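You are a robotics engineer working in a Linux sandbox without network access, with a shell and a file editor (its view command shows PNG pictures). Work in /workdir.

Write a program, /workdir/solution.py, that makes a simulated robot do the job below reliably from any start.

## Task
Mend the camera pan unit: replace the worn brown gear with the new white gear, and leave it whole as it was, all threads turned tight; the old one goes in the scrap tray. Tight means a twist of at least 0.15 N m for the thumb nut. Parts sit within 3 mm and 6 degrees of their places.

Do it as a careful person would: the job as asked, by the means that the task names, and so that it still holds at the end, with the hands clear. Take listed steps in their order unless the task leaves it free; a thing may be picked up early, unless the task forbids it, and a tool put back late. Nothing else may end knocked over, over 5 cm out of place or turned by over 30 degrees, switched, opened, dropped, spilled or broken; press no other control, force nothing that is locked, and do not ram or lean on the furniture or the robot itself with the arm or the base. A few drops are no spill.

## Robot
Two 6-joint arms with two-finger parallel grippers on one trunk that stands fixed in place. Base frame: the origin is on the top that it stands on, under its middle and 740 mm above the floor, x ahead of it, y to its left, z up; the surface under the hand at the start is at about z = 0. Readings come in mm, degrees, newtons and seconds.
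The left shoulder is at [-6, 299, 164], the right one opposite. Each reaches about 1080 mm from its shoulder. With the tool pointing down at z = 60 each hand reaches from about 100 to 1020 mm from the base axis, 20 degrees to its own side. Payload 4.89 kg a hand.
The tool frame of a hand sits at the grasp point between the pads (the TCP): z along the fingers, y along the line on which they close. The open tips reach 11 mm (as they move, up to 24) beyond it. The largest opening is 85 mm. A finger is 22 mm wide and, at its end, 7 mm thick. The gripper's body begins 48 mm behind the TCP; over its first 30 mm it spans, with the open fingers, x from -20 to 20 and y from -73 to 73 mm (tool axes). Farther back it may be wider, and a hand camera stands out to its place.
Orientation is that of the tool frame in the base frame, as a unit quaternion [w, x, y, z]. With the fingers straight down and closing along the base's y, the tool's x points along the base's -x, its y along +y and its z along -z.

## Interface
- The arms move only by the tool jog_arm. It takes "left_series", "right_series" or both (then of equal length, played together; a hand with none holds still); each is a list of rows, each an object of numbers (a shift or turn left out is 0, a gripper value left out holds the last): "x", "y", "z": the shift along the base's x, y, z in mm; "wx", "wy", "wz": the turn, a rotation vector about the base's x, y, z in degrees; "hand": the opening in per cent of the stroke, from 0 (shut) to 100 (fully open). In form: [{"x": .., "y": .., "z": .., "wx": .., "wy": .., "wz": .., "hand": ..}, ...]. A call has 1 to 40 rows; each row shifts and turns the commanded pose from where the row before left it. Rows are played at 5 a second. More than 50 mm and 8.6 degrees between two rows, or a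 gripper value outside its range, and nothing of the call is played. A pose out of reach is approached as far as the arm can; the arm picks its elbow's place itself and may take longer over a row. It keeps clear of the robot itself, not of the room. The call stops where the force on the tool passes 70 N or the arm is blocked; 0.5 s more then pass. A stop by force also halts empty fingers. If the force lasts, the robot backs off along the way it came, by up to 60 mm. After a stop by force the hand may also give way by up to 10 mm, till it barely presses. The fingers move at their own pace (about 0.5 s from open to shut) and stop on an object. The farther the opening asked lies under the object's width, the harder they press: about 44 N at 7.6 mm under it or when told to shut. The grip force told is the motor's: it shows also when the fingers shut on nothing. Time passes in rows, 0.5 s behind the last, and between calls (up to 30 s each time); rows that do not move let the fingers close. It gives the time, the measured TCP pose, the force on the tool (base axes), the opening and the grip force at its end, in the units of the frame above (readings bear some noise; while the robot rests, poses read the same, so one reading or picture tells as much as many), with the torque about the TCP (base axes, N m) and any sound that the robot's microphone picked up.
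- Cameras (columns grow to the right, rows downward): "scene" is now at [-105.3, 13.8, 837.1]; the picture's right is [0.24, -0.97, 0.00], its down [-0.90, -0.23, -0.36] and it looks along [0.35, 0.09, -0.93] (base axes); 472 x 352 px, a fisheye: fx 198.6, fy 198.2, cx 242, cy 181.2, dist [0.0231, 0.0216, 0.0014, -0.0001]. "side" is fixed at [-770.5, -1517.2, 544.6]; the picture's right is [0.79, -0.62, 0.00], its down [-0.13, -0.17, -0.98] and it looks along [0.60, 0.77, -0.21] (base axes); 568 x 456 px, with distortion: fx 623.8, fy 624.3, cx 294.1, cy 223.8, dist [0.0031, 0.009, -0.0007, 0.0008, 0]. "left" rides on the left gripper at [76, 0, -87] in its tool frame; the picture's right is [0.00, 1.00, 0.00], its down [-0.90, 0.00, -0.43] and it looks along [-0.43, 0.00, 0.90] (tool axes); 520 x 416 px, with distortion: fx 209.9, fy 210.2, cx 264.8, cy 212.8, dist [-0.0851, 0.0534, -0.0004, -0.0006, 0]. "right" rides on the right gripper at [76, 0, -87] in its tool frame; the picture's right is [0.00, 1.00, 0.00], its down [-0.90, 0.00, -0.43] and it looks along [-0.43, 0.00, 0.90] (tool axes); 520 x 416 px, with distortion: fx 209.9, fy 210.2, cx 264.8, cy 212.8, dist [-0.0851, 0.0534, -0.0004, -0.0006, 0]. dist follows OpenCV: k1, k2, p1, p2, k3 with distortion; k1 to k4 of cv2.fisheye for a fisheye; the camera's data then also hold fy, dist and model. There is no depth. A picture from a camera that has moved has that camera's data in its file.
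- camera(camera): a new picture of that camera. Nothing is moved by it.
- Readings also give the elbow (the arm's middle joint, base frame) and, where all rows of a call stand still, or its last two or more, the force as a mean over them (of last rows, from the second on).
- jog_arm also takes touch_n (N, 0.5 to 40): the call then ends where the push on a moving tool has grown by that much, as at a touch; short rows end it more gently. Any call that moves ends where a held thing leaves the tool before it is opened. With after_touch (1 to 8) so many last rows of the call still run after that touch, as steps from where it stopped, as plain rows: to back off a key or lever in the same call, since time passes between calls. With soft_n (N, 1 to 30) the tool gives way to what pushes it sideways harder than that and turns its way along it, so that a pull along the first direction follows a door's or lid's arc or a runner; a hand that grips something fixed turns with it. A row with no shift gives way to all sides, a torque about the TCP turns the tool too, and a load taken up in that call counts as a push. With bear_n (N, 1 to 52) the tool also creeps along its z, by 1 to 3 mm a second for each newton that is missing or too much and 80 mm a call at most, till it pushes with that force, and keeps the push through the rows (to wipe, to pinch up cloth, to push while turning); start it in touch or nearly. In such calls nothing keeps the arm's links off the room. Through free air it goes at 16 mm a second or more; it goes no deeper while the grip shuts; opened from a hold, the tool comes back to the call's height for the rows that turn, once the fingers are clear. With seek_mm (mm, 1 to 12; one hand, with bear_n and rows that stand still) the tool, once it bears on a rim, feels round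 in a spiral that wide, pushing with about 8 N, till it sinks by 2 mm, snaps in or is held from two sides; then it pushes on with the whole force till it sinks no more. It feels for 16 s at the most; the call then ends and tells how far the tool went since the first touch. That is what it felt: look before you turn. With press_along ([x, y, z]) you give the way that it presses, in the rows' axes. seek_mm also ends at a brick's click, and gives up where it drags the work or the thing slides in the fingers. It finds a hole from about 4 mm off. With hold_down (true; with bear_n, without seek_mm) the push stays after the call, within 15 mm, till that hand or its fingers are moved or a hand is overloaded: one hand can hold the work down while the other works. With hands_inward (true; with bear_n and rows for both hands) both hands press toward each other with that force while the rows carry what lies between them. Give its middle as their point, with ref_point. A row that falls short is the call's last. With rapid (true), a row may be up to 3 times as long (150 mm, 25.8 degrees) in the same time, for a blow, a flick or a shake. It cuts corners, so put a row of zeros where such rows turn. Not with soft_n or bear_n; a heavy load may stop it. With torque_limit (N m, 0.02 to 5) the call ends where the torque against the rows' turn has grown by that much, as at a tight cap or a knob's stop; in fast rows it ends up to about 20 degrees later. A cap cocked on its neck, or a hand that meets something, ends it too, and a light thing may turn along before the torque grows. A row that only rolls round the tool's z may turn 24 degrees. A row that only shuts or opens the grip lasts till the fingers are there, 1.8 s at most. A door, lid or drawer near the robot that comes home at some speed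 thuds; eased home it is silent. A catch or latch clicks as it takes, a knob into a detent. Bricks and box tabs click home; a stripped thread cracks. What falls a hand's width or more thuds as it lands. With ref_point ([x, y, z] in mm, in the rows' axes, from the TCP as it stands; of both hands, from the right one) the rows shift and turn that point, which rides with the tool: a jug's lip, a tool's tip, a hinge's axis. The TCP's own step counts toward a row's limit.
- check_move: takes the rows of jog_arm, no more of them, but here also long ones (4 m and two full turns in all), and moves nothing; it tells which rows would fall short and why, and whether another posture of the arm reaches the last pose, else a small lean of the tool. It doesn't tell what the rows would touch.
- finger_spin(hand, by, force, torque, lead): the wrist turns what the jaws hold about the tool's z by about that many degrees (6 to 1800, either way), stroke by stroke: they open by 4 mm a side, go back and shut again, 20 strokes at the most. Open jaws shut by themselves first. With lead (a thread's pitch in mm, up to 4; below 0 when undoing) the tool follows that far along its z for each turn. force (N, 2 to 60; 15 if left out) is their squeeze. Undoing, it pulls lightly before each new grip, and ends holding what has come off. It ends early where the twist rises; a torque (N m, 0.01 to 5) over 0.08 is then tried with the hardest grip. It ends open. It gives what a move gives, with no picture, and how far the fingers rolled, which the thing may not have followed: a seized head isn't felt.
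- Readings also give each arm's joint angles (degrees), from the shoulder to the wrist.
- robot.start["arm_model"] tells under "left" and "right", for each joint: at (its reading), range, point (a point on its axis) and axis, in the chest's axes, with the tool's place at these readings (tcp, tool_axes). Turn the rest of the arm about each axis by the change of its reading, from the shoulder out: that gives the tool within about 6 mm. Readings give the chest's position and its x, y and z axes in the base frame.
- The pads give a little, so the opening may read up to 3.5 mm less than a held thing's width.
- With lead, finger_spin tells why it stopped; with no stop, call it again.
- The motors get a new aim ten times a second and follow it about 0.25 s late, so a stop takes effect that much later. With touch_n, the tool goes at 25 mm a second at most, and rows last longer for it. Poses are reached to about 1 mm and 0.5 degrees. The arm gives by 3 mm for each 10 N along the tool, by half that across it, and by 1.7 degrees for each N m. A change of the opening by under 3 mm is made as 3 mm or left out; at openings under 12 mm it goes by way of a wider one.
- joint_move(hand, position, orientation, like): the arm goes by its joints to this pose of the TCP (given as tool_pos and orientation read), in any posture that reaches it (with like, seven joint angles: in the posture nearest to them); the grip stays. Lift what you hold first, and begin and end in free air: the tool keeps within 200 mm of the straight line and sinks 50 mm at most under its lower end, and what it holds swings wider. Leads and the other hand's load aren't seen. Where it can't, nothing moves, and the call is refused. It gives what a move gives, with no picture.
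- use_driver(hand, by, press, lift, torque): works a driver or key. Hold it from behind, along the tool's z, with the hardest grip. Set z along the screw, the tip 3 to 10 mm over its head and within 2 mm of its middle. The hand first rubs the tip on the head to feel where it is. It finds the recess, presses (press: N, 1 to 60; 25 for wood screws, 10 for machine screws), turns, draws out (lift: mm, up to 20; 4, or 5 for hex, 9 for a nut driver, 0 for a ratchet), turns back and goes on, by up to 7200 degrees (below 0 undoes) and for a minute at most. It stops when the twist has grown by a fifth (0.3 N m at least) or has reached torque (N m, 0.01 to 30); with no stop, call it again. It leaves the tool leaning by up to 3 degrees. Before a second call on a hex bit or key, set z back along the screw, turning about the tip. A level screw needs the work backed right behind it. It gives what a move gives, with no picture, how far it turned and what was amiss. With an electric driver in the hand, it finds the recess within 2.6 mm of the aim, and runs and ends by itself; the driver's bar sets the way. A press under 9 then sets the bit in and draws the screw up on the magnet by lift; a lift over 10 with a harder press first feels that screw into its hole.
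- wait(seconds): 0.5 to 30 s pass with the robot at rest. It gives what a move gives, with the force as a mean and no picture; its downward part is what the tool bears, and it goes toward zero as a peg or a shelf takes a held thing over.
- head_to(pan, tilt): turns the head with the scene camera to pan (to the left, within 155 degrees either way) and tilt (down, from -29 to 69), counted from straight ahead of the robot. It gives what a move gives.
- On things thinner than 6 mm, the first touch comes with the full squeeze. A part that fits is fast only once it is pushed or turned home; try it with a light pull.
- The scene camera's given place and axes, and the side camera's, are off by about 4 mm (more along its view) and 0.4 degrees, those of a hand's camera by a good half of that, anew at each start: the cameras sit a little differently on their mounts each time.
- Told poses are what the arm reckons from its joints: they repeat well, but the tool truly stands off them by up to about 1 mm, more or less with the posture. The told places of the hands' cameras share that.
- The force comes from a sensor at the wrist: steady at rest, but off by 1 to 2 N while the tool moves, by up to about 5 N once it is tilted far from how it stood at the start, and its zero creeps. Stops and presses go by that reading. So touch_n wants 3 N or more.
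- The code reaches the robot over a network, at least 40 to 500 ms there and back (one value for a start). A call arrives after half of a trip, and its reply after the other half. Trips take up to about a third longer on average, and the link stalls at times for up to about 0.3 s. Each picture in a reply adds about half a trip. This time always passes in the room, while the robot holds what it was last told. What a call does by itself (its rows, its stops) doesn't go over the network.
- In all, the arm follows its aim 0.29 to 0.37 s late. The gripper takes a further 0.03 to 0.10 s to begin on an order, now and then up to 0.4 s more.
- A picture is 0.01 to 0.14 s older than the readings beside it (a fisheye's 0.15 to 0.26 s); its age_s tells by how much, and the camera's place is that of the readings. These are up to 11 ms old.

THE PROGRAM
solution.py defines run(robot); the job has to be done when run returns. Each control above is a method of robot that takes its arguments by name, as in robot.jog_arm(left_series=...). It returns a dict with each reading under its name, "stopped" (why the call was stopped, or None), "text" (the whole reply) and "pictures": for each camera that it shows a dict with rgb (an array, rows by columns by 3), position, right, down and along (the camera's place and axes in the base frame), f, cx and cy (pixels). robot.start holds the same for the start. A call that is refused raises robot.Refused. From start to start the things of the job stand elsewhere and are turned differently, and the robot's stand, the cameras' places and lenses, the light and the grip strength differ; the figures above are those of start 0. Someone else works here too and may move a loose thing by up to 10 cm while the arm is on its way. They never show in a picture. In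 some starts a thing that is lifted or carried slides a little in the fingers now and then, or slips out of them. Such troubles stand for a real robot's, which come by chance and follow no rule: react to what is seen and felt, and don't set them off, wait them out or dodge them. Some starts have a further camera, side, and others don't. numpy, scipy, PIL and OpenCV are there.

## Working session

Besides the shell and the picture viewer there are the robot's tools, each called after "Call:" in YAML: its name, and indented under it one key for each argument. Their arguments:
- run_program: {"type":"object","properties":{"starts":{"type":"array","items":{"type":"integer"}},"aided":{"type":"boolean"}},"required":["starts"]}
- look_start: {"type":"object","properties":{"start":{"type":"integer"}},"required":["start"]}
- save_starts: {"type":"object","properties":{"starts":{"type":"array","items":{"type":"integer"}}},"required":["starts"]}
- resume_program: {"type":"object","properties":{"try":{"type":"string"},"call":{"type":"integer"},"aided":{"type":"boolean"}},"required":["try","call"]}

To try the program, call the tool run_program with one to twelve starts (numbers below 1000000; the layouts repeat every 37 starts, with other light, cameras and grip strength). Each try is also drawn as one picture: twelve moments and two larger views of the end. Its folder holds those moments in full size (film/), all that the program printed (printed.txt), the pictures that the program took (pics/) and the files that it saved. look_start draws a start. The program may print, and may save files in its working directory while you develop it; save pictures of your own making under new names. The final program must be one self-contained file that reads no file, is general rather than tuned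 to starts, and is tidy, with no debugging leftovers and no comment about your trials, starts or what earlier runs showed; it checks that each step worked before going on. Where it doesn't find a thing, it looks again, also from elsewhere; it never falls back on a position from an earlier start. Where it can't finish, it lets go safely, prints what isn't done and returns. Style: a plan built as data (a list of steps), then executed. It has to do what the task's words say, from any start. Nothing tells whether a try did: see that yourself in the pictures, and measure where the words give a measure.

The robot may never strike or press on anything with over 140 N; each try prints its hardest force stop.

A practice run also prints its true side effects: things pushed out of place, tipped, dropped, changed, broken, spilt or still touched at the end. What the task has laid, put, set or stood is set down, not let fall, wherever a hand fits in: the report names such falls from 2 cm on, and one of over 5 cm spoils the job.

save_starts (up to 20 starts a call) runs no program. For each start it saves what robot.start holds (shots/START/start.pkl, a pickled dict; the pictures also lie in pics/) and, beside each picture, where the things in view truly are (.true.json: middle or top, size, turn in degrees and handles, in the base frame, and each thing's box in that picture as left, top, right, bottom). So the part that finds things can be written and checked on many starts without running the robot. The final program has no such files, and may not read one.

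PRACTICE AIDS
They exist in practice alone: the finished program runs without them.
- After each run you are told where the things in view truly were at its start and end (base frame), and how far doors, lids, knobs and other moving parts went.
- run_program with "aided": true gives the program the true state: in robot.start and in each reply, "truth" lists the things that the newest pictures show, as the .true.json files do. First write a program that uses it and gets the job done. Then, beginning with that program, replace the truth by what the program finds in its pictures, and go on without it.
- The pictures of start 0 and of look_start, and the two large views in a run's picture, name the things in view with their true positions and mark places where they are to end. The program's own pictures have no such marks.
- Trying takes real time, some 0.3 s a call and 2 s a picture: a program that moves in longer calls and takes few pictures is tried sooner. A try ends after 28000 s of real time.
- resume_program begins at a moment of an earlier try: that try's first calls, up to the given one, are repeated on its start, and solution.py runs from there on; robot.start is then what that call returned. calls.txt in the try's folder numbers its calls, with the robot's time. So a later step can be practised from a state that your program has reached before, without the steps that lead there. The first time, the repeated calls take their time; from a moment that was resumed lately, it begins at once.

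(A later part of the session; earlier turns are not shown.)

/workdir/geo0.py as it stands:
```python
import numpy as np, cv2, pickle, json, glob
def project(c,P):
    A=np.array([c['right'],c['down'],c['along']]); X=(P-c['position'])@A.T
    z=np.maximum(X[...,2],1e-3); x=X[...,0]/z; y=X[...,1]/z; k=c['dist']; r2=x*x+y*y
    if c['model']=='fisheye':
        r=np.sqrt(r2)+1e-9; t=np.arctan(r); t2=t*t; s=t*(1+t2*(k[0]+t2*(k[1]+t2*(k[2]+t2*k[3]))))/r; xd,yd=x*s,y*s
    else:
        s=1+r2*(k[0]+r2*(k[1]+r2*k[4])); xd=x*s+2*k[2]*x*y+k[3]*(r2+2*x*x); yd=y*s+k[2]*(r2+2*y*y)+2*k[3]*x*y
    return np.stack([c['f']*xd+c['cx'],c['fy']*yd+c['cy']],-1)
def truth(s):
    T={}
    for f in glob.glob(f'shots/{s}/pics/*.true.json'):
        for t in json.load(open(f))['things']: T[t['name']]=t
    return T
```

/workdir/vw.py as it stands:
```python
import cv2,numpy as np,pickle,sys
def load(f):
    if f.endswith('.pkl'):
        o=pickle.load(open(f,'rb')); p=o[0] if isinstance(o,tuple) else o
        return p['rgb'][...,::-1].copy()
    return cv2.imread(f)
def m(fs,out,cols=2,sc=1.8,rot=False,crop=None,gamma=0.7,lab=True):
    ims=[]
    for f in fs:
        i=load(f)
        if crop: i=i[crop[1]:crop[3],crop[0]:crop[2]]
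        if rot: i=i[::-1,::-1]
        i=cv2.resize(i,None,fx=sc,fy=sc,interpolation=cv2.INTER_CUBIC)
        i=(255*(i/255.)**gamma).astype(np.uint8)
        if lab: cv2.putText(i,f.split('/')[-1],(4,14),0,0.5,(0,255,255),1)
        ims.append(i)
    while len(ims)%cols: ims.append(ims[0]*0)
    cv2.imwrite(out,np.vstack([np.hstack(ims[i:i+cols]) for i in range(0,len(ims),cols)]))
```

View /workdir/runs/014_start0/film.png

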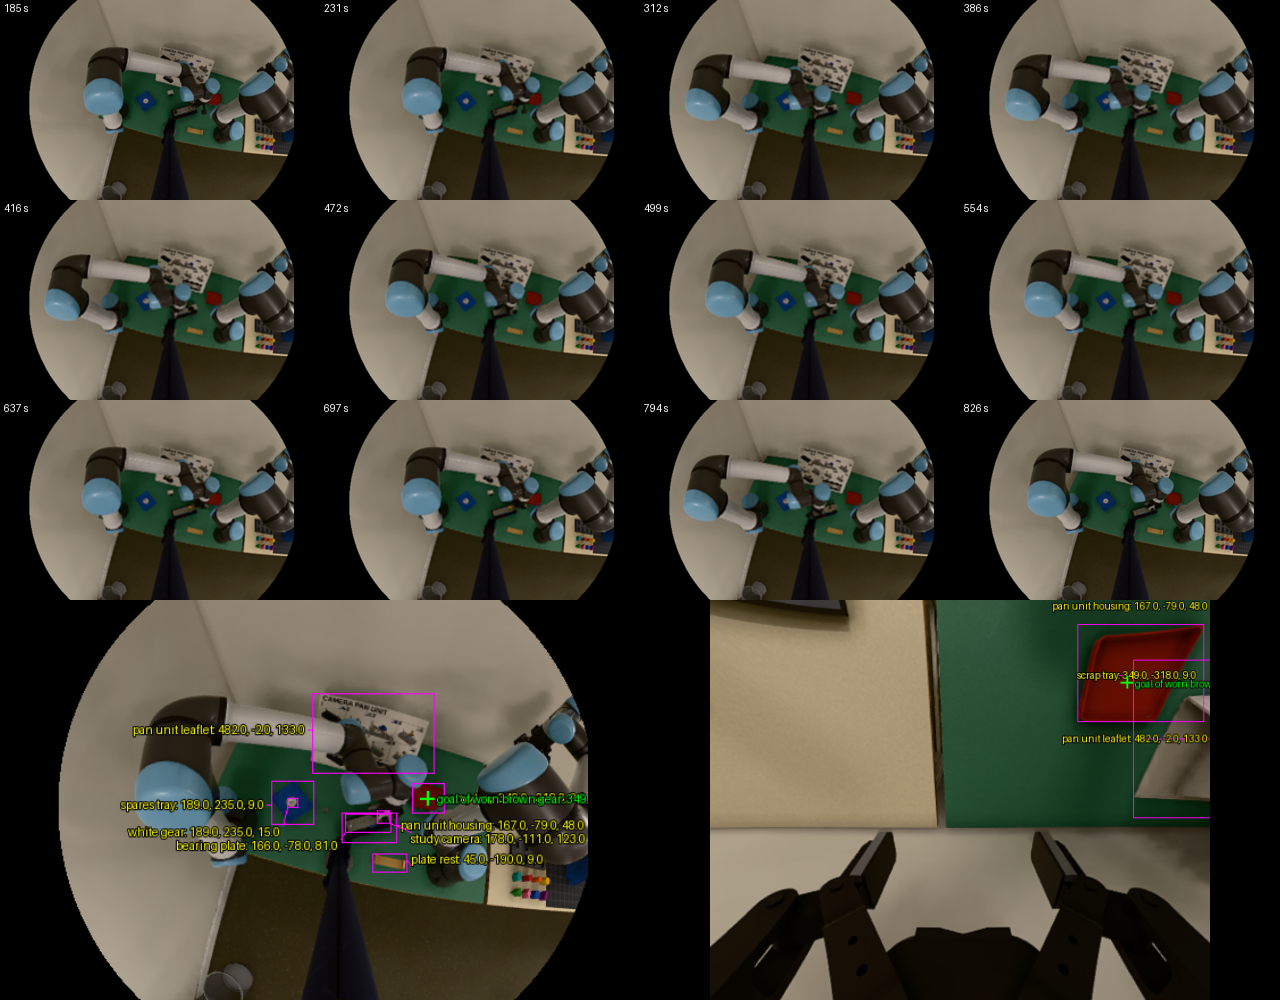

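```bash
cd /workdir && ls runs/014_start0 runs/008_start0 runs/007_start0 runs/009_start0 | tr '\n' ' '; python3 -c "
from vw import m
m(['runs/014_start0/'+n+'.pkl' for n in ['plate_air','nut_top','nut_grip','nut_on','camera_top','cam_on']],'v/a.png',cols=3,sc=1.2)
"
```

```text
runs/007_start0: c0.pkl c1.pkl c2.pkl c3.pkl c4.pkl calls.txt film film.png n0.pkl n1.pkl n2.pkl n3.pkl pics printed.txt s0.pkl s1.pkl solution.py  runs/008_start0: bl0.pkl bl1.pkl blue_air.pkl blue_down.pkl br0.pkl br1.pkl brass_air.pkl brass_down.pkl brown_air.pkl brown_down.pkl bw0.pkl bw1.pkl calls.txt film film.png g0.pkl g1.pkl h0.pkl h1.pkl h2.pkl n2.pkl nut1_air.pkl nut1_down.pkl nut2_air.pkl nut2_down.pkl p0.pkl p1.pkl p2.pkl p3.pkl pics plate_air.pkl plate_down.pkl printed.txt solution.py sp0.pkl sp1.pkl spacer_air.pkl spacer_down.pkl  runs/009_start0: calls.txt film film.png h0.pkl h1.pkl h2.pkl h3.pkl h4.pkl h5.pkl h6.pkl h7.pkl pics printed.txt solution.py w0.pkl w1.pkl w2.pkl x.pkl  runs/014_start0: calls.txt cam_on.pkl camera_grip.pkl camera_top.pkl film film.png nut_grip.pkl nut_on.pkl nut_s.pkl nut_top.pkl pics plate_air.pkl plate_in.pkl printed.txt solution.py 
```

View /workdir/v/a.png

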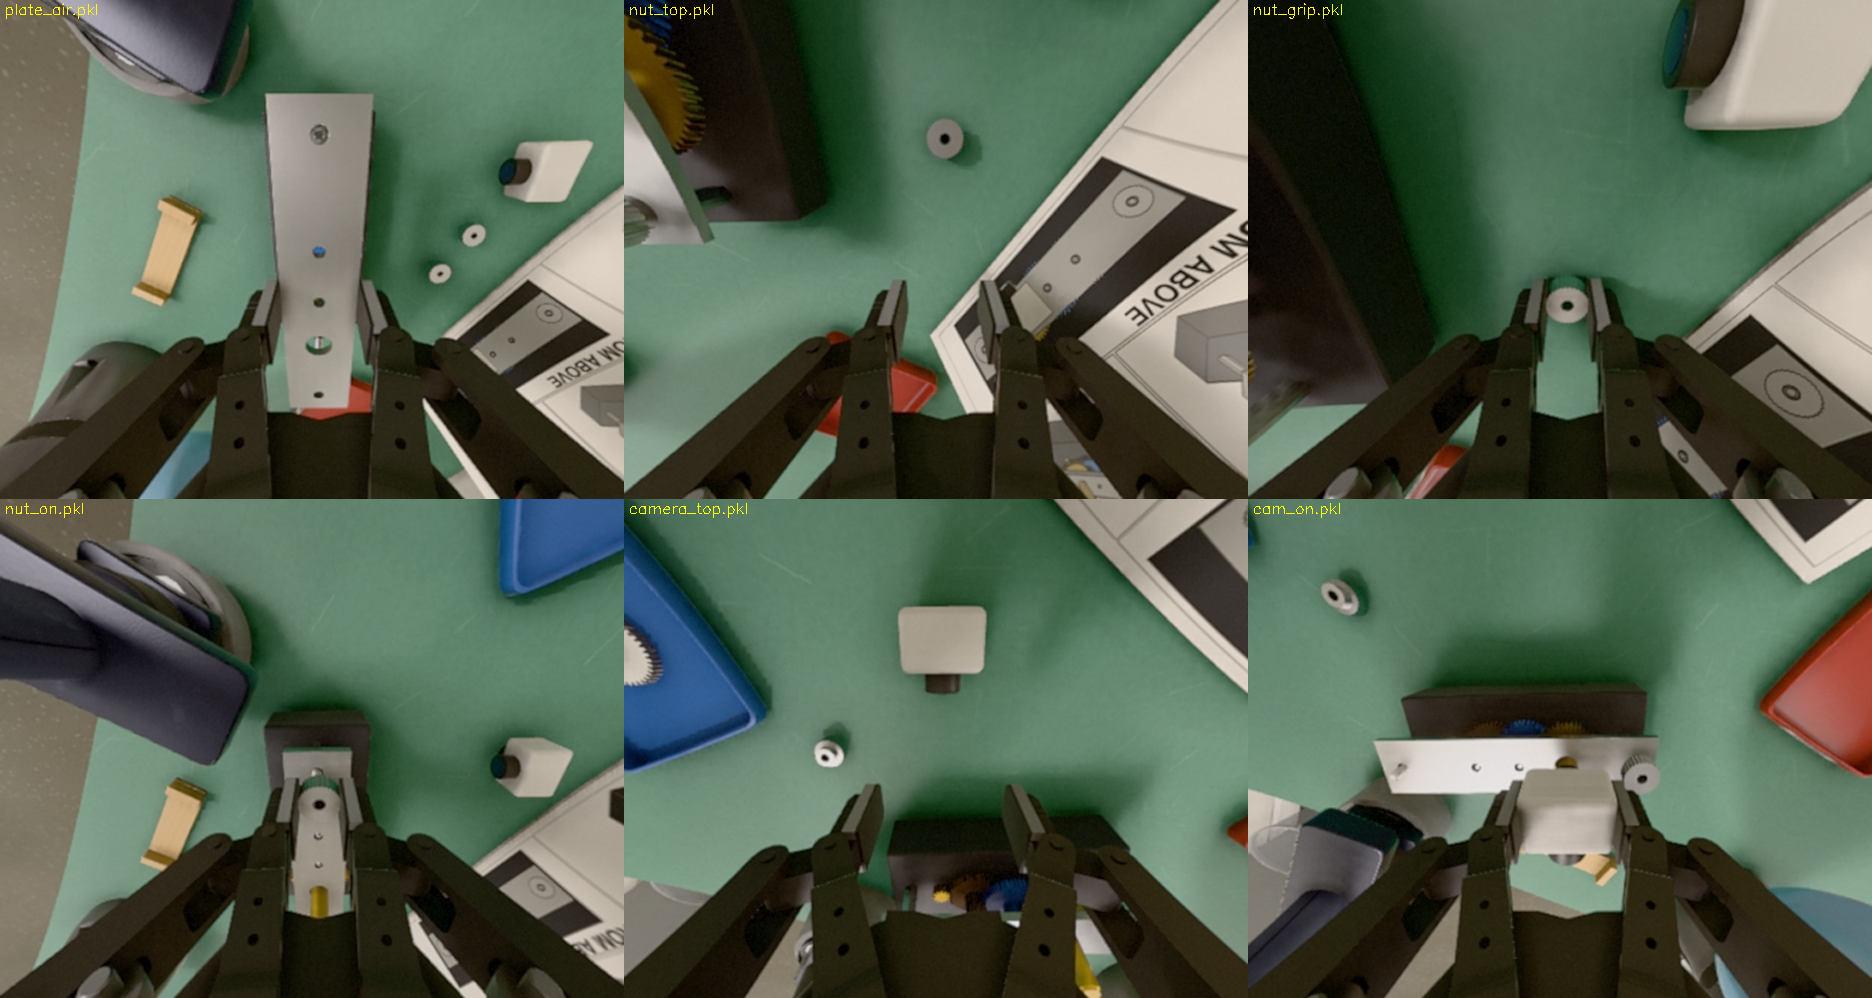

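```bash
cd /workdir && python3 -c "
from vw import m
m(['runs/008_start0/'+n+'.pkl' for n in ['p0','p1','p2','g0','g1','sp1']]+['runs/009_start0/'+n+'.pkl' for n in ['h0','h2','h4','h6','w0','w1']],'v/a.png',cols=4,sc=0.95)
"
```

```text
(no output)
```

View /workdir/v/a.png

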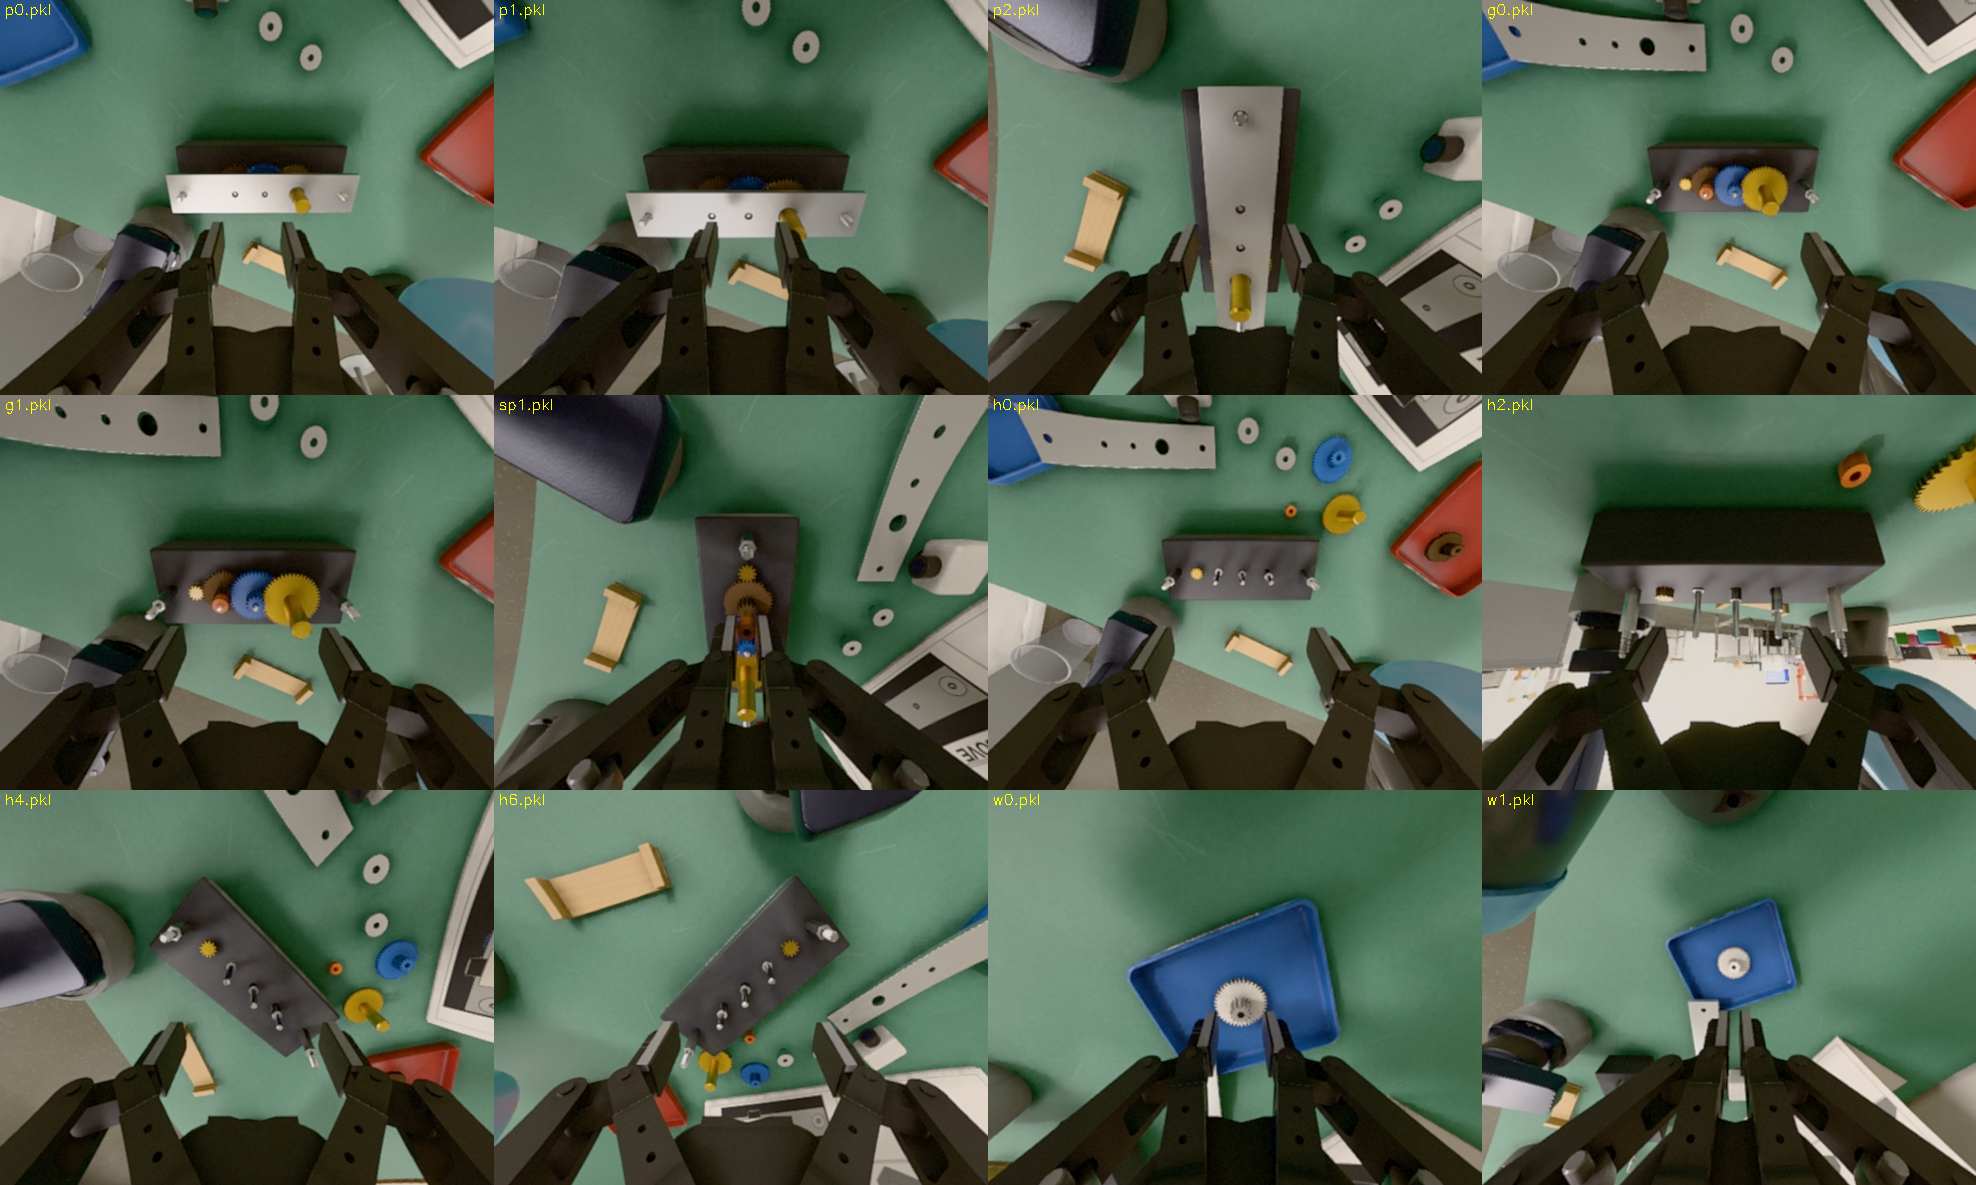

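```bash
cd /workdir && python3 -c "
import pickle,json,numpy as np,glob
from scipy.spatial.transform import Rotation as Rot
s=pickle.load(open('shots/0/start.pkl','rb'))
print({k:(v if k not in('pictures','text') else '...') for k,v in s.items()})
def q2R(q): return Rot.from_quat([q[1],q[2],q[3],q[0]]).as_matrix()
for f in sorted(glob.glob('runs/009_start0/h*.pkl'))+sorted(glob.glob('runs/008_start0/p?.pkl')):
    p,L,T,h=pickle.load(open(f,'rb'))
    R=q2R(L[h+'_orientation']); t=np.array(L[h+'_tool_pos'])
    C=np.array([p['right'],p['down'],p['along']]).T
    M=R.T@C
    a=np.radians(25.5); M0=np.array([[0,1,0],[-np.cos(a),0,-np.sin(a)],[-np.sin(a),0,np.cos(a)]]).T
    print(f[-6:],h,t,np.round(R.T@(np.array(p['position'])-t),2),np.round(Rot.from_matrix(M@M0.T).as_rotvec(degrees=True),2),np.round(Rot.from_matrix(R@np.diag([-1,1,-1.])).as_rotvec(degrees=True),1))
"; cat runs/013_start*/solution.py | sed -n '/^def run/,$p' | head -80
```

```text
{'stopped': None, 'text': '...', 't': 0.0, 'left_tool_pos': [561.0, -4.7, 352.5], 'left_orientation': [-0.001, 0.0, 1.0, 0.0], 'left_wrist_force': [0.0, 0.0, 0.0], 'left_moment': [0.0, 0.0, 0.0], 'left_grip_width': 85.3, 'left_gripper_force': 0.1, 'left_joint angles': [28.5, 21.1, 0.0, 63.9, 84.9, 90.0, 28.5], 'left_elbow': [191.0, 341.0, 561.1], 'right_tool_pos': [468.4, -598.2, 312.6], 'right_orientation': [0.001, 0.001, 1.0, -0.001], 'right_wrist_force': [0.0, 0.0, 0.0], 'right_moment': [0.0, 0.0, 0.0], 'right_grip_width': 85.3, 'right_gripper_force': 0.0, 'right_joint angles': [-41.1, -9.0, 0.0, 103.3, 94.4, 90.0, -41.0], 'right_elbow': [14.1, -370.9, 583.9], 'chest position': [0.2, -0.0, 164.0], 'chest axes': [[1.0, 0.0, 0.0], [0.0, 1.0, 0.0], [0.0, 0.0, 1.0]], 'head pan, tilt': [14.2, 68.8], 'pictures': '...', 'arm_model':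 {'left': {'at': [28.51, 21.07, 0.0, 63.94, 84.93, 90.0, 28.52], 'range': [[-170.0, 170.0], [-95.0, 112.0], [0.0, 0.0], [2.0, 164.0], [-66.0, 273.0], [-170.0, 170.0], [-175.0, 175.0]], 'point': [[60.0, 420.0, 0.0], [-5.9, 298.7, 0.0], [-5.9, 298.7, 0.0], [190.9, 340.9, 396.6], [534.1, 154.5, 430.7], [473.4, 42.9, 430.7], [561.2, -4.8, 330.6]], 'axis': [[0.0, 0.0, -1.0], [0.4774, 0.8787, 0.0], [0.0, 0.0, 0.0], [0.4774, 0.8787, 0.0], [-0.4774, -0.8787, 0.0], [0.8787, -0.4774, -0.0013], [0.0011, -0.0007, 1.0]], 'slides': [False, False, False, False, False, False, False], 'tcp': [561.0, -4.7, 188.6], 'tool_axes': [[-1.0, -0.0001, 0.0011], [-0.0001, 1.0, 0.0007], [-0.0011, 0.0007, -1.0]]}, 'right': {'at': [-41.09, -9.01, 0.0, 103.26, 94.36, 89.98, -41.01], 'range': [[-170.0, 170.0], [-95.0, 112.0], [0.0, 0.0], [2.0, 164.0], [-66.0, 273.0], [-170.0, 170.0], [-175.0, 175.0]], 'point': [[60.0, -420.0, 0.0], [150.7, -316.0, 0.0], [150.7, -316.0, 0.0], [14.5, -371.0, 419.8], [309.1, -627.9, 390.7], [392.6, -532.2, 390.7], [468.1, -598.0, 290.9]], 'axis': [[0.0, 0.0, 1.0], [0.6572, 0.7537, 0.0], [0.0, 0.0, 0.0], [0.6572, 0.7537, 0.0], [-0.6572, -0.7537, 0.0], [-0.7537, 0.6572, -0.0019], [0.0016, -0.001, -1.0]], 'slides': [False, False, False, False, False, False, False], 'tcp': [468.3, -598.2, 148.9], 'tool_axes': [[-1.0, 0.0013, -0.0016], [0.0013, 1.0, -0.001], [0.0016, -0.001, -1.0]]}}}
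h0.pkl left [167.5 -78.9 189.9] [ 76.93  -0.3  -86.8 ] [ 0.18 -0.04  0.04] [   0.3   -0.  -149.5]
h1.pkl left [166.6 -79.8 124.6] [ 77.2   -0.76 -86.52] [ 0.04 -0.09 -0.04] [   0.3    0.3 -149.5]
h2.pkl left [188.9 -67.6  92.3] [ 77.28  -0.65 -87.47] [ 0.04 -0.09  0.02] [ -57.8  -16.  -139.7]
h3.pkl left [167.3 -79.5 130. ] [ 76.28  -1.22 -86.82] [-0.04  0.    0.04] [  0.3  -0.2 166.2]
h4.pkl left [167.4 -79.5 130. ] [ 76.96   0.73 -86.62] [ 0.11 -0.05  0.1 ] [  -0.     0.3 -105.2]
h5.pkl left [166.6 -79.8 129.7] [ 76.61   1.42 -86.57] [0.16 0.05 0.12] [  0.    0.1 -59.6]
h6.pkl left [167.3 -79.7 130.5] [ 75.15   1.38 -86.77] [-0.03  0.08  0.04] [ -0.1   0.1 -14.8]
h7.pkl left [166.6 -79.9 130.5] [ 74.38   1.   -86.37] [0.08 0.11 0.07] [ 0.3  0.1 30. ]
p0.pkl left [161.3 -70.8 171.1] [ 77.1   -0.44 -86.05] [ 0.08 -0.16  0.05] [   0.2   -0.  -149.7]
p1.pkl left [167.4 -79.5 129.3] [ 76.98  -0.66 -86.96] [-0.01 -0.09 -0.03] [  -0.     0.2 -149.7]
p2.pkl left [164.4 -74.9  98.6] [ 76.59   1.34 -86.75] [ 0.13 -0.04 -0.03] [ -0.1   0.1 -59.7]
p3.pkl left [164.6 -74.5 134.6] [ 76.75   1.08 -86.35] [ 0.14 -0.06 -0.03] [ -0.1   0.1 -59.7]
def run(robot):
    b=B(robot)
    def idle(h,a):
        b.h=h; p,_=b.pose(); b.go([p[0],p[1],500]); b.go(at(h,-a*SG[h],140,680),Rz(-a*SG[h])@DOWN,q=False); print(b.last[h+'_joint angles'],b.last[h+'_elbow'])
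    def chk(h,p,psi):
        b.h=h; p0,R0=b.pose(); ps0=np.degrees(np.arctan2(-R0[1,0],-R0[0,0]))
        a0=heading(h,p0); ps0=a0+(ps0-a0+180)%360-180
        a=heading(h,p); psi=a+(psi-a+180)%360-180
        if abs(psi-a)>174: return 'w'
        o=robot.check_move(**{h+'_series':[dict(x=p[0]-p0[0],y=p[1]-p0[1],z=230-p0[2],wz=psi-ps0),dict(z=p[2]-230)]})
        t=o['text']
        if 'fall short' not in t: return '.'
        if 'row 1:' in t: return 'X' if 'body' in t else 'O' if 'other arm' in t else 'R'
        return 'x' if 'body' in t else 'o' if 'other arm' in t else 'r'
    for h,o in [('left','right'),('right','left')]:
        idle(o,60)
        b.h=h; b.go([330,0,400]); b.go([300,0,260],DOWN)
        print(robot.check_move(**{h+'_series':[dict(x=-197,y=-7),dict(z=-147)]+[dict(wz=-20)]*4+[dict(wz=20)]*8})['text'])
        for s,(x,y,yaw,wx,wy,sx,sy) in enumerate(LAY):
            P=lambda u,z:np.array([x+u*np.cos(np.radians(yaw)),y+u*np.sin(np.radians(yaw)),z])
            r='%2d %s '%(s,h)
            for u in(-78,78): r+=' nut '+''.join(chk(h,P(u,113),yaw+k) for k in range(0,360,60))
            r+=' cam '+''.join(chk(h,P(33,144),yaw+k) for k in(90,270))
            r+=' gear '+''.join(chk(h,P(-27,79),yaw+k) for k in(0,180))
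            r+=' W '+''.join(chk(h,[wx,wy,37],k) for k in(0,90,180,270))
            r+=' S '+''.join(chk(h,[sx,sy,37],k) for k in(0,90,180,270))
            print(r)
        b.h=h; b.go([400,300*SG[h],400])
```

```bash
cd /workdir && python3 -c "
import pickle,numpy as np
from geo0 import truth
for s in range(37):
    S=pickle.load(open(f'shots/{s}/start.pkl','rb')); T=truth(s)
    lf=T.get('pan unit leaflet',{})
    print(s,S['left_tool_pos'],S['left_joint angles'][0],S['right_tool_pos'],S['right_joint angles'][0],T['pan unit housing']['centre'][:2],T['pan unit housing']['yaw'],lf.get('centre'),lf.get('yaw'),T.get('plate rest',{}).get('centre'),S['arm_model']['left']['point'][0])
"; cat runs/013_start*/printed.txt | cut -c1-200 | head -90
```

```text
0 [561.0, -4.7, 352.5] 28.5 [468.4, -598.2, 312.6] -41.1 [167.0, -79.0] -59.0 [482.0, -2.0, 133.0] -93.0 None [60.0, 420.0, 0.0]
1 [523.0, 594.9, 369.0] -36.4 [474.6, -11.1, 293.9] 31.3 [261.0, 128.0] -129.0 [513.0, -24.0, 133.0] -95.0 None [60.0, 420.0, 0.0]
2 [474.5, -11.5, 330.2] 33.2 [369.7, -422.0, 369.1] -26.0 [146.0, -116.0] -104.0 [405.0, -35.0, 133.0] -93.0 None [60.0, 420.0, 0.0]
3 [558.7, -42.5, 308.2] 31.5 [425.7, -610.5, 394.2] -46.5 [192.0, -149.0] -34.0 [487.0, -35.0, 133.0] -84.0 None [60.0, 420.0, 0.0]
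4 [528.1, 189.8, 316.9] 11.3 [501.6, -253.4, 378.5] 4.1 [234.0, 0.0] -87.0 [520.0, 38.0, 133.0] -87.0 None [60.0, 420.0, 0.0]
5 [559.0, 53.0, 370.1] 23.8 [549.6, -582.0, 350.3] -33.3 [176.0, -38.0] -24.0 [496.0, -48.0, 133.0] -90.0 None [60.0, 420.0, 0.0]
6 [547.7, 387.1, 338.9] -12.1 [465.5, -94.4, 372.5] 23.8 [216.0, 53.0] -130.0 [463.0, -84.0, 133.0] -95.0 None [60.0, 420.0, 0.0]
7 [533.4, 174.5, 394.9] 12.9 [502.5, -248.8, 379.8] 4.8 [206.0, 24.0] -27.0 [457.0, 14.0, 133.0] -94.0 None [60.0, 420.0, 0.0]
8 [383.8, -53.4, 332.1] 42.2 [454.9, -628.4, 310.7] -45.3 [248.0, -164.0] -110.0 [499.0, -156.0, 133.0] -97.0 None [60.0, 420.0, 0.0]
9 [496.6, 261.3, 394.2] 3.2 [512.0, -228.7, 375.5] 7.1 [168.0, 31.0] -112.0 [500.0, -108.0, 133.0] -84.0 None [60.0, 420.0, 0.0]
10 [442.0, 345.5, 304.7] -9.1 [474.4, -24.3, 343.9] 30.2 [199.0, 105.0] -62.0 [423.0, 69.0, 133.0] -93.0 None [60.0, 420.0, 0.0]
11 [475.2, 298.1, 291.2] -1.7 [545.8, -130.5, 305.3] 17.1 [243.0, 72.0] -109.0 [474.0, -73.0, 133.0] -86.0 None [60.0, 420.0, 0.0]
12 [561.4, 3.1, 352.9] 27.9 [395.3, -486.3, 396.0] -34.3 [211.0, -89.0] -113.0 [513.0, 44.0, 133.0] -91.0 None [60.0, 420.0, 0.0]
13 [541.1, 147.1, 327.0] 15.6 [593.3, -480.4, 379.6] -20.9 [245.0, -33.0] -113.0 [437.0, -81.0, 133.0] -91.0 None [60.0, 420.0, 0.0]
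14 [561.8, -5.3, 311.7] 28.5 [465.4, -471.0, 321.4] -26.3 [161.0, -58.0] -33.0 [473.0, -203.0, 133.0] -95.0 None [60.0, 420.0, 0.0]
15 [555.9, 221.5, 309.9] 7.3 [585.2, -259.3, 303.2] 2.9 [193.0, 34.0] -91.0 [487.0, 99.0, 133.0] -77.0 None [60.0, 420.0, 0.0]
16 [551.3, 105.6, 324.1] 19.3 [477.1, -295.0, 313.0] -1.3 [256.0, -56.0] 104.0 None None [255.0, 190.0, 9.0] [60.0, 420.0, 0.0]
17 [560.1, -34.3, 316.8] 30.8 [481.1, -522.6, 384.5] -31.7 [182.0, -89.0] -141.0 [491.0, -83.0, 133.0] -97.0 None [60.0, 420.0, 0.0]
18 [560.2, 30.1, 303.5] 25.7 [514.7, -409.2, 296.9] -15.8 [175.0, -37.0] -114.0 [475.0, -91.0, 133.0] -84.0 None [60.0, 420.0, 0.0]
19 [454.6, 427.0, 350.6] -20.9 [560.6, -30.5, 343.5] 25.7 [160.0, 66.0] -61.0 [485.0, 55.0, 133.0] -77.0 None [60.0, 420.0, 0.0]
20 [590.2, 404.1, 310.8] -12.9 [466.8, -87.7, 379.1] 24.5 [180.0, 4.0] 8.0 None None None [60.0, 420.0, 0.0]
21 [457.1, 325.6, 296.5] -5.8 [541.4, -147.3, 373.4] 15.5 [178.0, 75.0] -164.0 [458.0, -66.0, 133.0] -97.0 None [60.0, 420.0, 0.0]
22 [560.8, 10.8, 308.5] 27.3 [438.6, -348.7, 369.8] -9.7 [243.0, -62.0] -138.0 [504.0, 72.0, 133.0] -95.0 None [60.0, 420.0, 0.0]
23 [507.8, 237.9, 325.8] 6.0 [520.5, -209.0, 329.2] 9.3 [314.0, 18.0] -82.0 [503.0, -86.0, 133.0] -95.0 None [60.0, 420.0, 0.0]
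24 [387.5, 28.2, 375.4] 34.9 [417.3, -473.4, 328.5] -30.2 [139.0, -37.0] -79.0 [465.0, -72.0, 133.0] -91.0 None [60.0, 420.0, 0.0]
25 [557.4, -62.8, 306.5] 33.0 [405.9, -467.6, 348.6] -30.4 [248.0, -112.0] -38.0 [473.0, -222.0, 133.0] -89.0 None [60.0, 420.0, 0.0]
26 [560.2, 291.9, 312.6] -0.7 [515.6, -222.7, 297.3] 7.6 [157.0, 22.0] -79.0 [412.0, -36.0, 133.0] -97.0 None [60.0, 420.0, 0.0]
27 [474.5, 0.6, 322.5] 32.2 [517.0, -540.1, 294.3] -31.2 [164.0, -52.0] -138.0 [407.0, -36.0, 133.0] -96.0 None [60.0, 420.0, 0.0]
28 [574.3, 475.7, 295.8] -21.2 [555.7, -76.8, 360.3] 21.9 [185.0, 87.0] -98.0 [505.0, -131.0, 133.0] -92.0 None [60.0, 420.0, 0.0]
29 [552.1, 99.2, 322.8] 19.9 [448.5, -397.1, 348.2] -16.7 [229.0, -50.0] -68.0 [468.0, 30.0, 133.0] -78.0 None [60.0, 420.0, 0.0]
30 [465.8, -91.3, 335.8] 39.7 [513.2, -282.7, 433.8] 0.4 [193.0, -234.0] -128.0 [442.0, -156.0, 133.0] -86.0 None [60.0, 420.0, 0.0]
31 [553.9, 90.4, 314.4] 20.7 [470.8, -377.7, 305.2] -13.1 [153.0, -3.0] -48.0 [494.0, 9.0, 133.0] -84.0 None [60.0, 420.0, 0.0]
32 [583.3, 383.1, 323.5] -10.8 [472.2, -44.0, 300.4] 28.5 [286.0, 86.0] -93.0 [462.0, -45.0, 133.0] -86.0 None [60.0, 420.0, 0.0]
33 [499.2, 256.2, 313.3] 3.9 [589.7, -163.4, 317.5] 12.7 [265.0, 54.0] -64.0 [477.0, 45.0, 133.0] -87.0 None [60.0, 420.0, 0.0]
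34 [553.3, 333.1, 295.3] -5.5 [555.8, -77.9, 330.7] 21.8 [151.0, 55.0] -70.0 [441.0, -93.0, 133.0] -74.0 None [60.0, 420.0, 0.0]
35 [386.0, -43.6, 370.8] 41.2 [377.3, -578.4, 306.9] -48.8 [152.0, -128.0] -20.0 [460.0, -247.0, 133.0] -95.0 None [60.0, 420.0, 0.0]
36 [479.1, 415.1, 295.8] -18.0 [588.4, -109.8, 289.0] 17.8 [171.0, 109.0] -147.0 [465.0, 85.0, 133.0] -89.0 None [60.0, 420.0, 0.0]
jog 5.9 [63.2, -145.8, 679.6] F [0.1, 0.4, -0.4] M [-0.02, 0.02, -0.05] w 85.3 g 0.1 
[60.0, -8.1, 0.0, 38.8, 30.5, 89.9, 0.0] [23.9, -468.0, 585.1]
every row is in reach
 0 left  nut ...w.. nut ...w.. cam .. gear .w W xxxx S ....
 1 left  nut ...... nut ...... cam .w gear .. W XXXX S ....
 2 left  nut ...... nut ...... cam .. gear .. W .... S RRRR
 3 left  nut ...... nut ...... cam .. gear .. W .... S o..x
 4 left  nut ...... nut ...... cam .. gear .. W .... S ....
 5 left  nut ...... nut ...... cam .. gear .. W xxxx S ....
 6 left  nut ...... nut ...... cam .. gear .. W xxxx S ....
 7 left  nut ...... nut ...... cam .. gear .. W xXxX S oo.o
 8 left  nut ....w. nut ...... cam .. gear .. W xxxx S ....
 9 left  nut ...... nut ...... cam .. gear .. W xxxx S ....
10 left  nut ...... nut ...... cam .. gear .. W XXXX S oooo
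11 left  nut ...... nut ....w. cam .. gear .. W ..w. S ....
12 left  nut ....w. nut ...... cam .. gear .. W ..w. S o...
13 left  nut ...... nut ...... cam .. gear .. W xxxx S ....
14 left  nut ...... nut ...... cam .. gear .. W xxxx S ....
15 left  nut ...... nut ...... cam .. gear .. W .... S ....
16 left  nut ...... nut ...... cam .. gear .. W ooo. S ....
17 left  nut ...... nut ...... cam .. gear .. W .... S ....
18 left  nut ....w. nut ...... cam .. gear .. W .xxx S ....
19 left  nut ...... nut ...... cam .. gear .. W xxxx S ....
20 left  nut ...... nut ..w... cam .. gear .. W .... S ....
21 left  nut .....w nut ...... cam .. gear .. W xxxx S ....
22 left  nut ...... nut ...... cam .. gear .. W xxxx S ....
23 left  nut ...... nut ...... cam .. gear .. W .... S ....
24 left  nut ...... nut ...... cam .. gear .. W xxxx S ....
25 left  nut ...... nut ...... cam .. gear .. W .... S RRRR
26 left  nut ...... nut ...... cam .. gear .. W ..w. S ....
27 left  nut ...... nut ...... cam .. gear .. W xXxX S ....
28 left  nut ....w. nut ...... cam .. gear .. W ..w. S ....
29 left  nut ...... nut ...... cam .. gear .. W xXxx S ....
30 left  nut ...... nut ...ow. cam .. gear .. W .... S RRRR
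31 left  nut ...... nut ...... cam .. gear .. W .... S ....
32 left  nut ...... nut ...... cam .. gear .. W xxxx S ....
33 left  nut ...... nut ...... cam .. gear .. W xxwx S ....
34 left  nut ...... nut ...... cam .. gear .. W xxwx S ....
35 left  nut ...... nut ...... cam .. gear .. W .... S ....
36 left  nut .....w nut ...... cam .w gear .. W xxxx S ....
jog 157.5 [63.4, 145.5, 680.4] F [0.6, 0.0, 0.5] M [0.02, 0.1, -0.01] w 85.3 g 0.0 
[60.2, -7.9, 0.0, 38.4, 30.3, 90.1, 0.3] [25.1, 467.1, 585.0]
every row is in reach
 0 right  nut .....w nut ...... cam .. gear .. W .... S ....
 1 right  nut w..... nut ...... cam .. gear w. W oo.o S ....
 2 right  nut ...... nut ...... cam .. gear .. W .... S xxxx
 3 right  nut ...... nut ....w. cam .. gear .. W .... S xXxx
 4 right  nut ...... nut ...... cam .. gear .. W .... S xxxx
 5 right  nut ...... nut ...... cam .. gear .. W .... S xxxx
 6 right  nut w..... nut ...... cam .. gear w. W .... S xxxx
 7 right  nut ...... nut ...... cam .. gear .. W o.oo S XXXX
 8 right  nut ...... nut .....w cam .. gear .. W .... S xxxx
 9 right  nut ...... nut ...... cam .. gear .. W .... S xxxx
10 right  nut ...... nut .....w cam .. gear .. W oo.o S XXwX
11 right  nut ...... nut ...... cam .. gear .. W .... S ....
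12 right  nut ...... nut ...... cam .. gear .. W .... S xXxX
13 right  nut ...... nut ...... cam .. gear .. W .... S xxxx
14 right  nut ...... nut ...... cam .. gear .. W .... S xxxx
15 right  nut ...... nut ...... cam .. gear .. W .... S ....
16 right  nut ...... nut ...... cam .. gear .. W xxxx S ....
17 right  nut ...... nut ...... cam .. gear .. W .... S xxxx
18 right  nut ...... nut ...... cam .. gear .. W .... S xxxx
19 right  nut ...... nut .....w cam .. gear .. W .... S ....
20 right  nut ....w. nut ...... cam .. gear .. W .... S ....
21 right  nut ...... nut ...... cam .. gear .. W .... S ....
22 right  nut w..... nut w..... cam .. gear w. W .... S ....
23 right  nut ...... nut .....w cam .. gear .. W .... S ....
24 right  nut ...... nut ...... cam .. gear .. W .... S xxwx
25 right  nut ...... nut ....w. cam .. gear .. W .... S xxxx
26 right  nut ...... nut ...... cam .. gear .. W .... S ....
27 right  nut ...... nut ...... cam .. gear .. W x... S xxxx
28 right  nut ...... nut ...... cam .. gear .. W .... S xxwx
29 right  nut .....w nut ...... cam .. gear .. W ...o S xxwx
30 right  nut ...... nut XXxXXw cam .. gear .. W .... S XXXx
31 right  nut .....w nut ...... cam .. gear .. W .... S ....
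32 right  nut ...... nut ...... cam .. gear .. W .... S ....
33 right  nut .....w nut ...... cam .. gear .. W .... S ....
34 right  nut ...... nut .....w cam .. gear .. W .... S xxxx
35 right  nut ...... nut ...... cam .. gear .. W .... S xxxx
36 right  nut ...... nut ...... cam .. gear .. W .... S ....
```

```bash
cd /workdir && ls runs/014_start0/pics | head -20; cat runs/014_start0/pics/$(ls runs/014_start0/pics | grep json | tail -1); echo; df -h /workdir | tail -1; python3 -c "
import pickle,cv2,numpy as np,glob
p=pickle.load(open('runs/014_start0/cam_on.pkl','rb'))[0]
f=sorted(glob.glob('runs/014_start0/pics/*left.png'))[-1]; i=cv2.imread(f)[...,::-1]; print(f,np.abs(i.astype(int)-p['rgb']).max(), {k:v for k,v in p.items() if k!='rgb'})
"; tail -5 runs/014_start0/calls.txt; ls runs/008_start0/pics | head
```

```text
082_left.json
082_left.png
088_left.json
088_left.png
092_left.json
092_left.png
099_left.json
099_left.png
106_left.json
106_left.png
111_left.json
111_left.png
117_left.json
117_left.png
124_left.json
124_left.png
132_left.json
132_left.png
137_left.json
137_left.png
{"position": [250.4, -68.3, 226.1], "right": [0.5012, -0.8653, -0.0049], "down": [-0.7826, -0.4557, 0.4242], "along": [-0.3693, -0.2087, -0.9056], "f": 209.9, "cx": 264.8, "cy": 212.8, "fy": 210.2, "dist": [-0.0851, 0.0534, -0.0004, -0.0006, 0], "model": "radial", "age_s": 0.025}
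/dev/vda        252G  1.7G   80G   2% /
runs/014_start0/pics/195_left.png 0 {'position': array([250.4, -68.3, 226.1]), 'right': array([ 0.5012, -0.8653, -0.0049]), 'down': array([-0.7826, -0.4557,  0.4242]), 'along': array([-0.3693, -0.2087, -0.9056]), 'f': 209.9, 'cx': 264.8, 'cy': 212.8, 'fy': 210.2, 'dist': array([-0.0851,  0.0534, -0.0004, -0.0006,  0.    ]), 'model': 'radial', 'age_s': 0.025}
164 819.3 s camera
165 822.2 s jog_arm
166 822.4 s camera
167 825.3 s jog_arm
168 825.5 s camera
055_left.json
055_left.png
059_left.json
059_left.png
070_left.json
070_left.png
073_left.json
073_left.png
077_left.json
077_left.png
```

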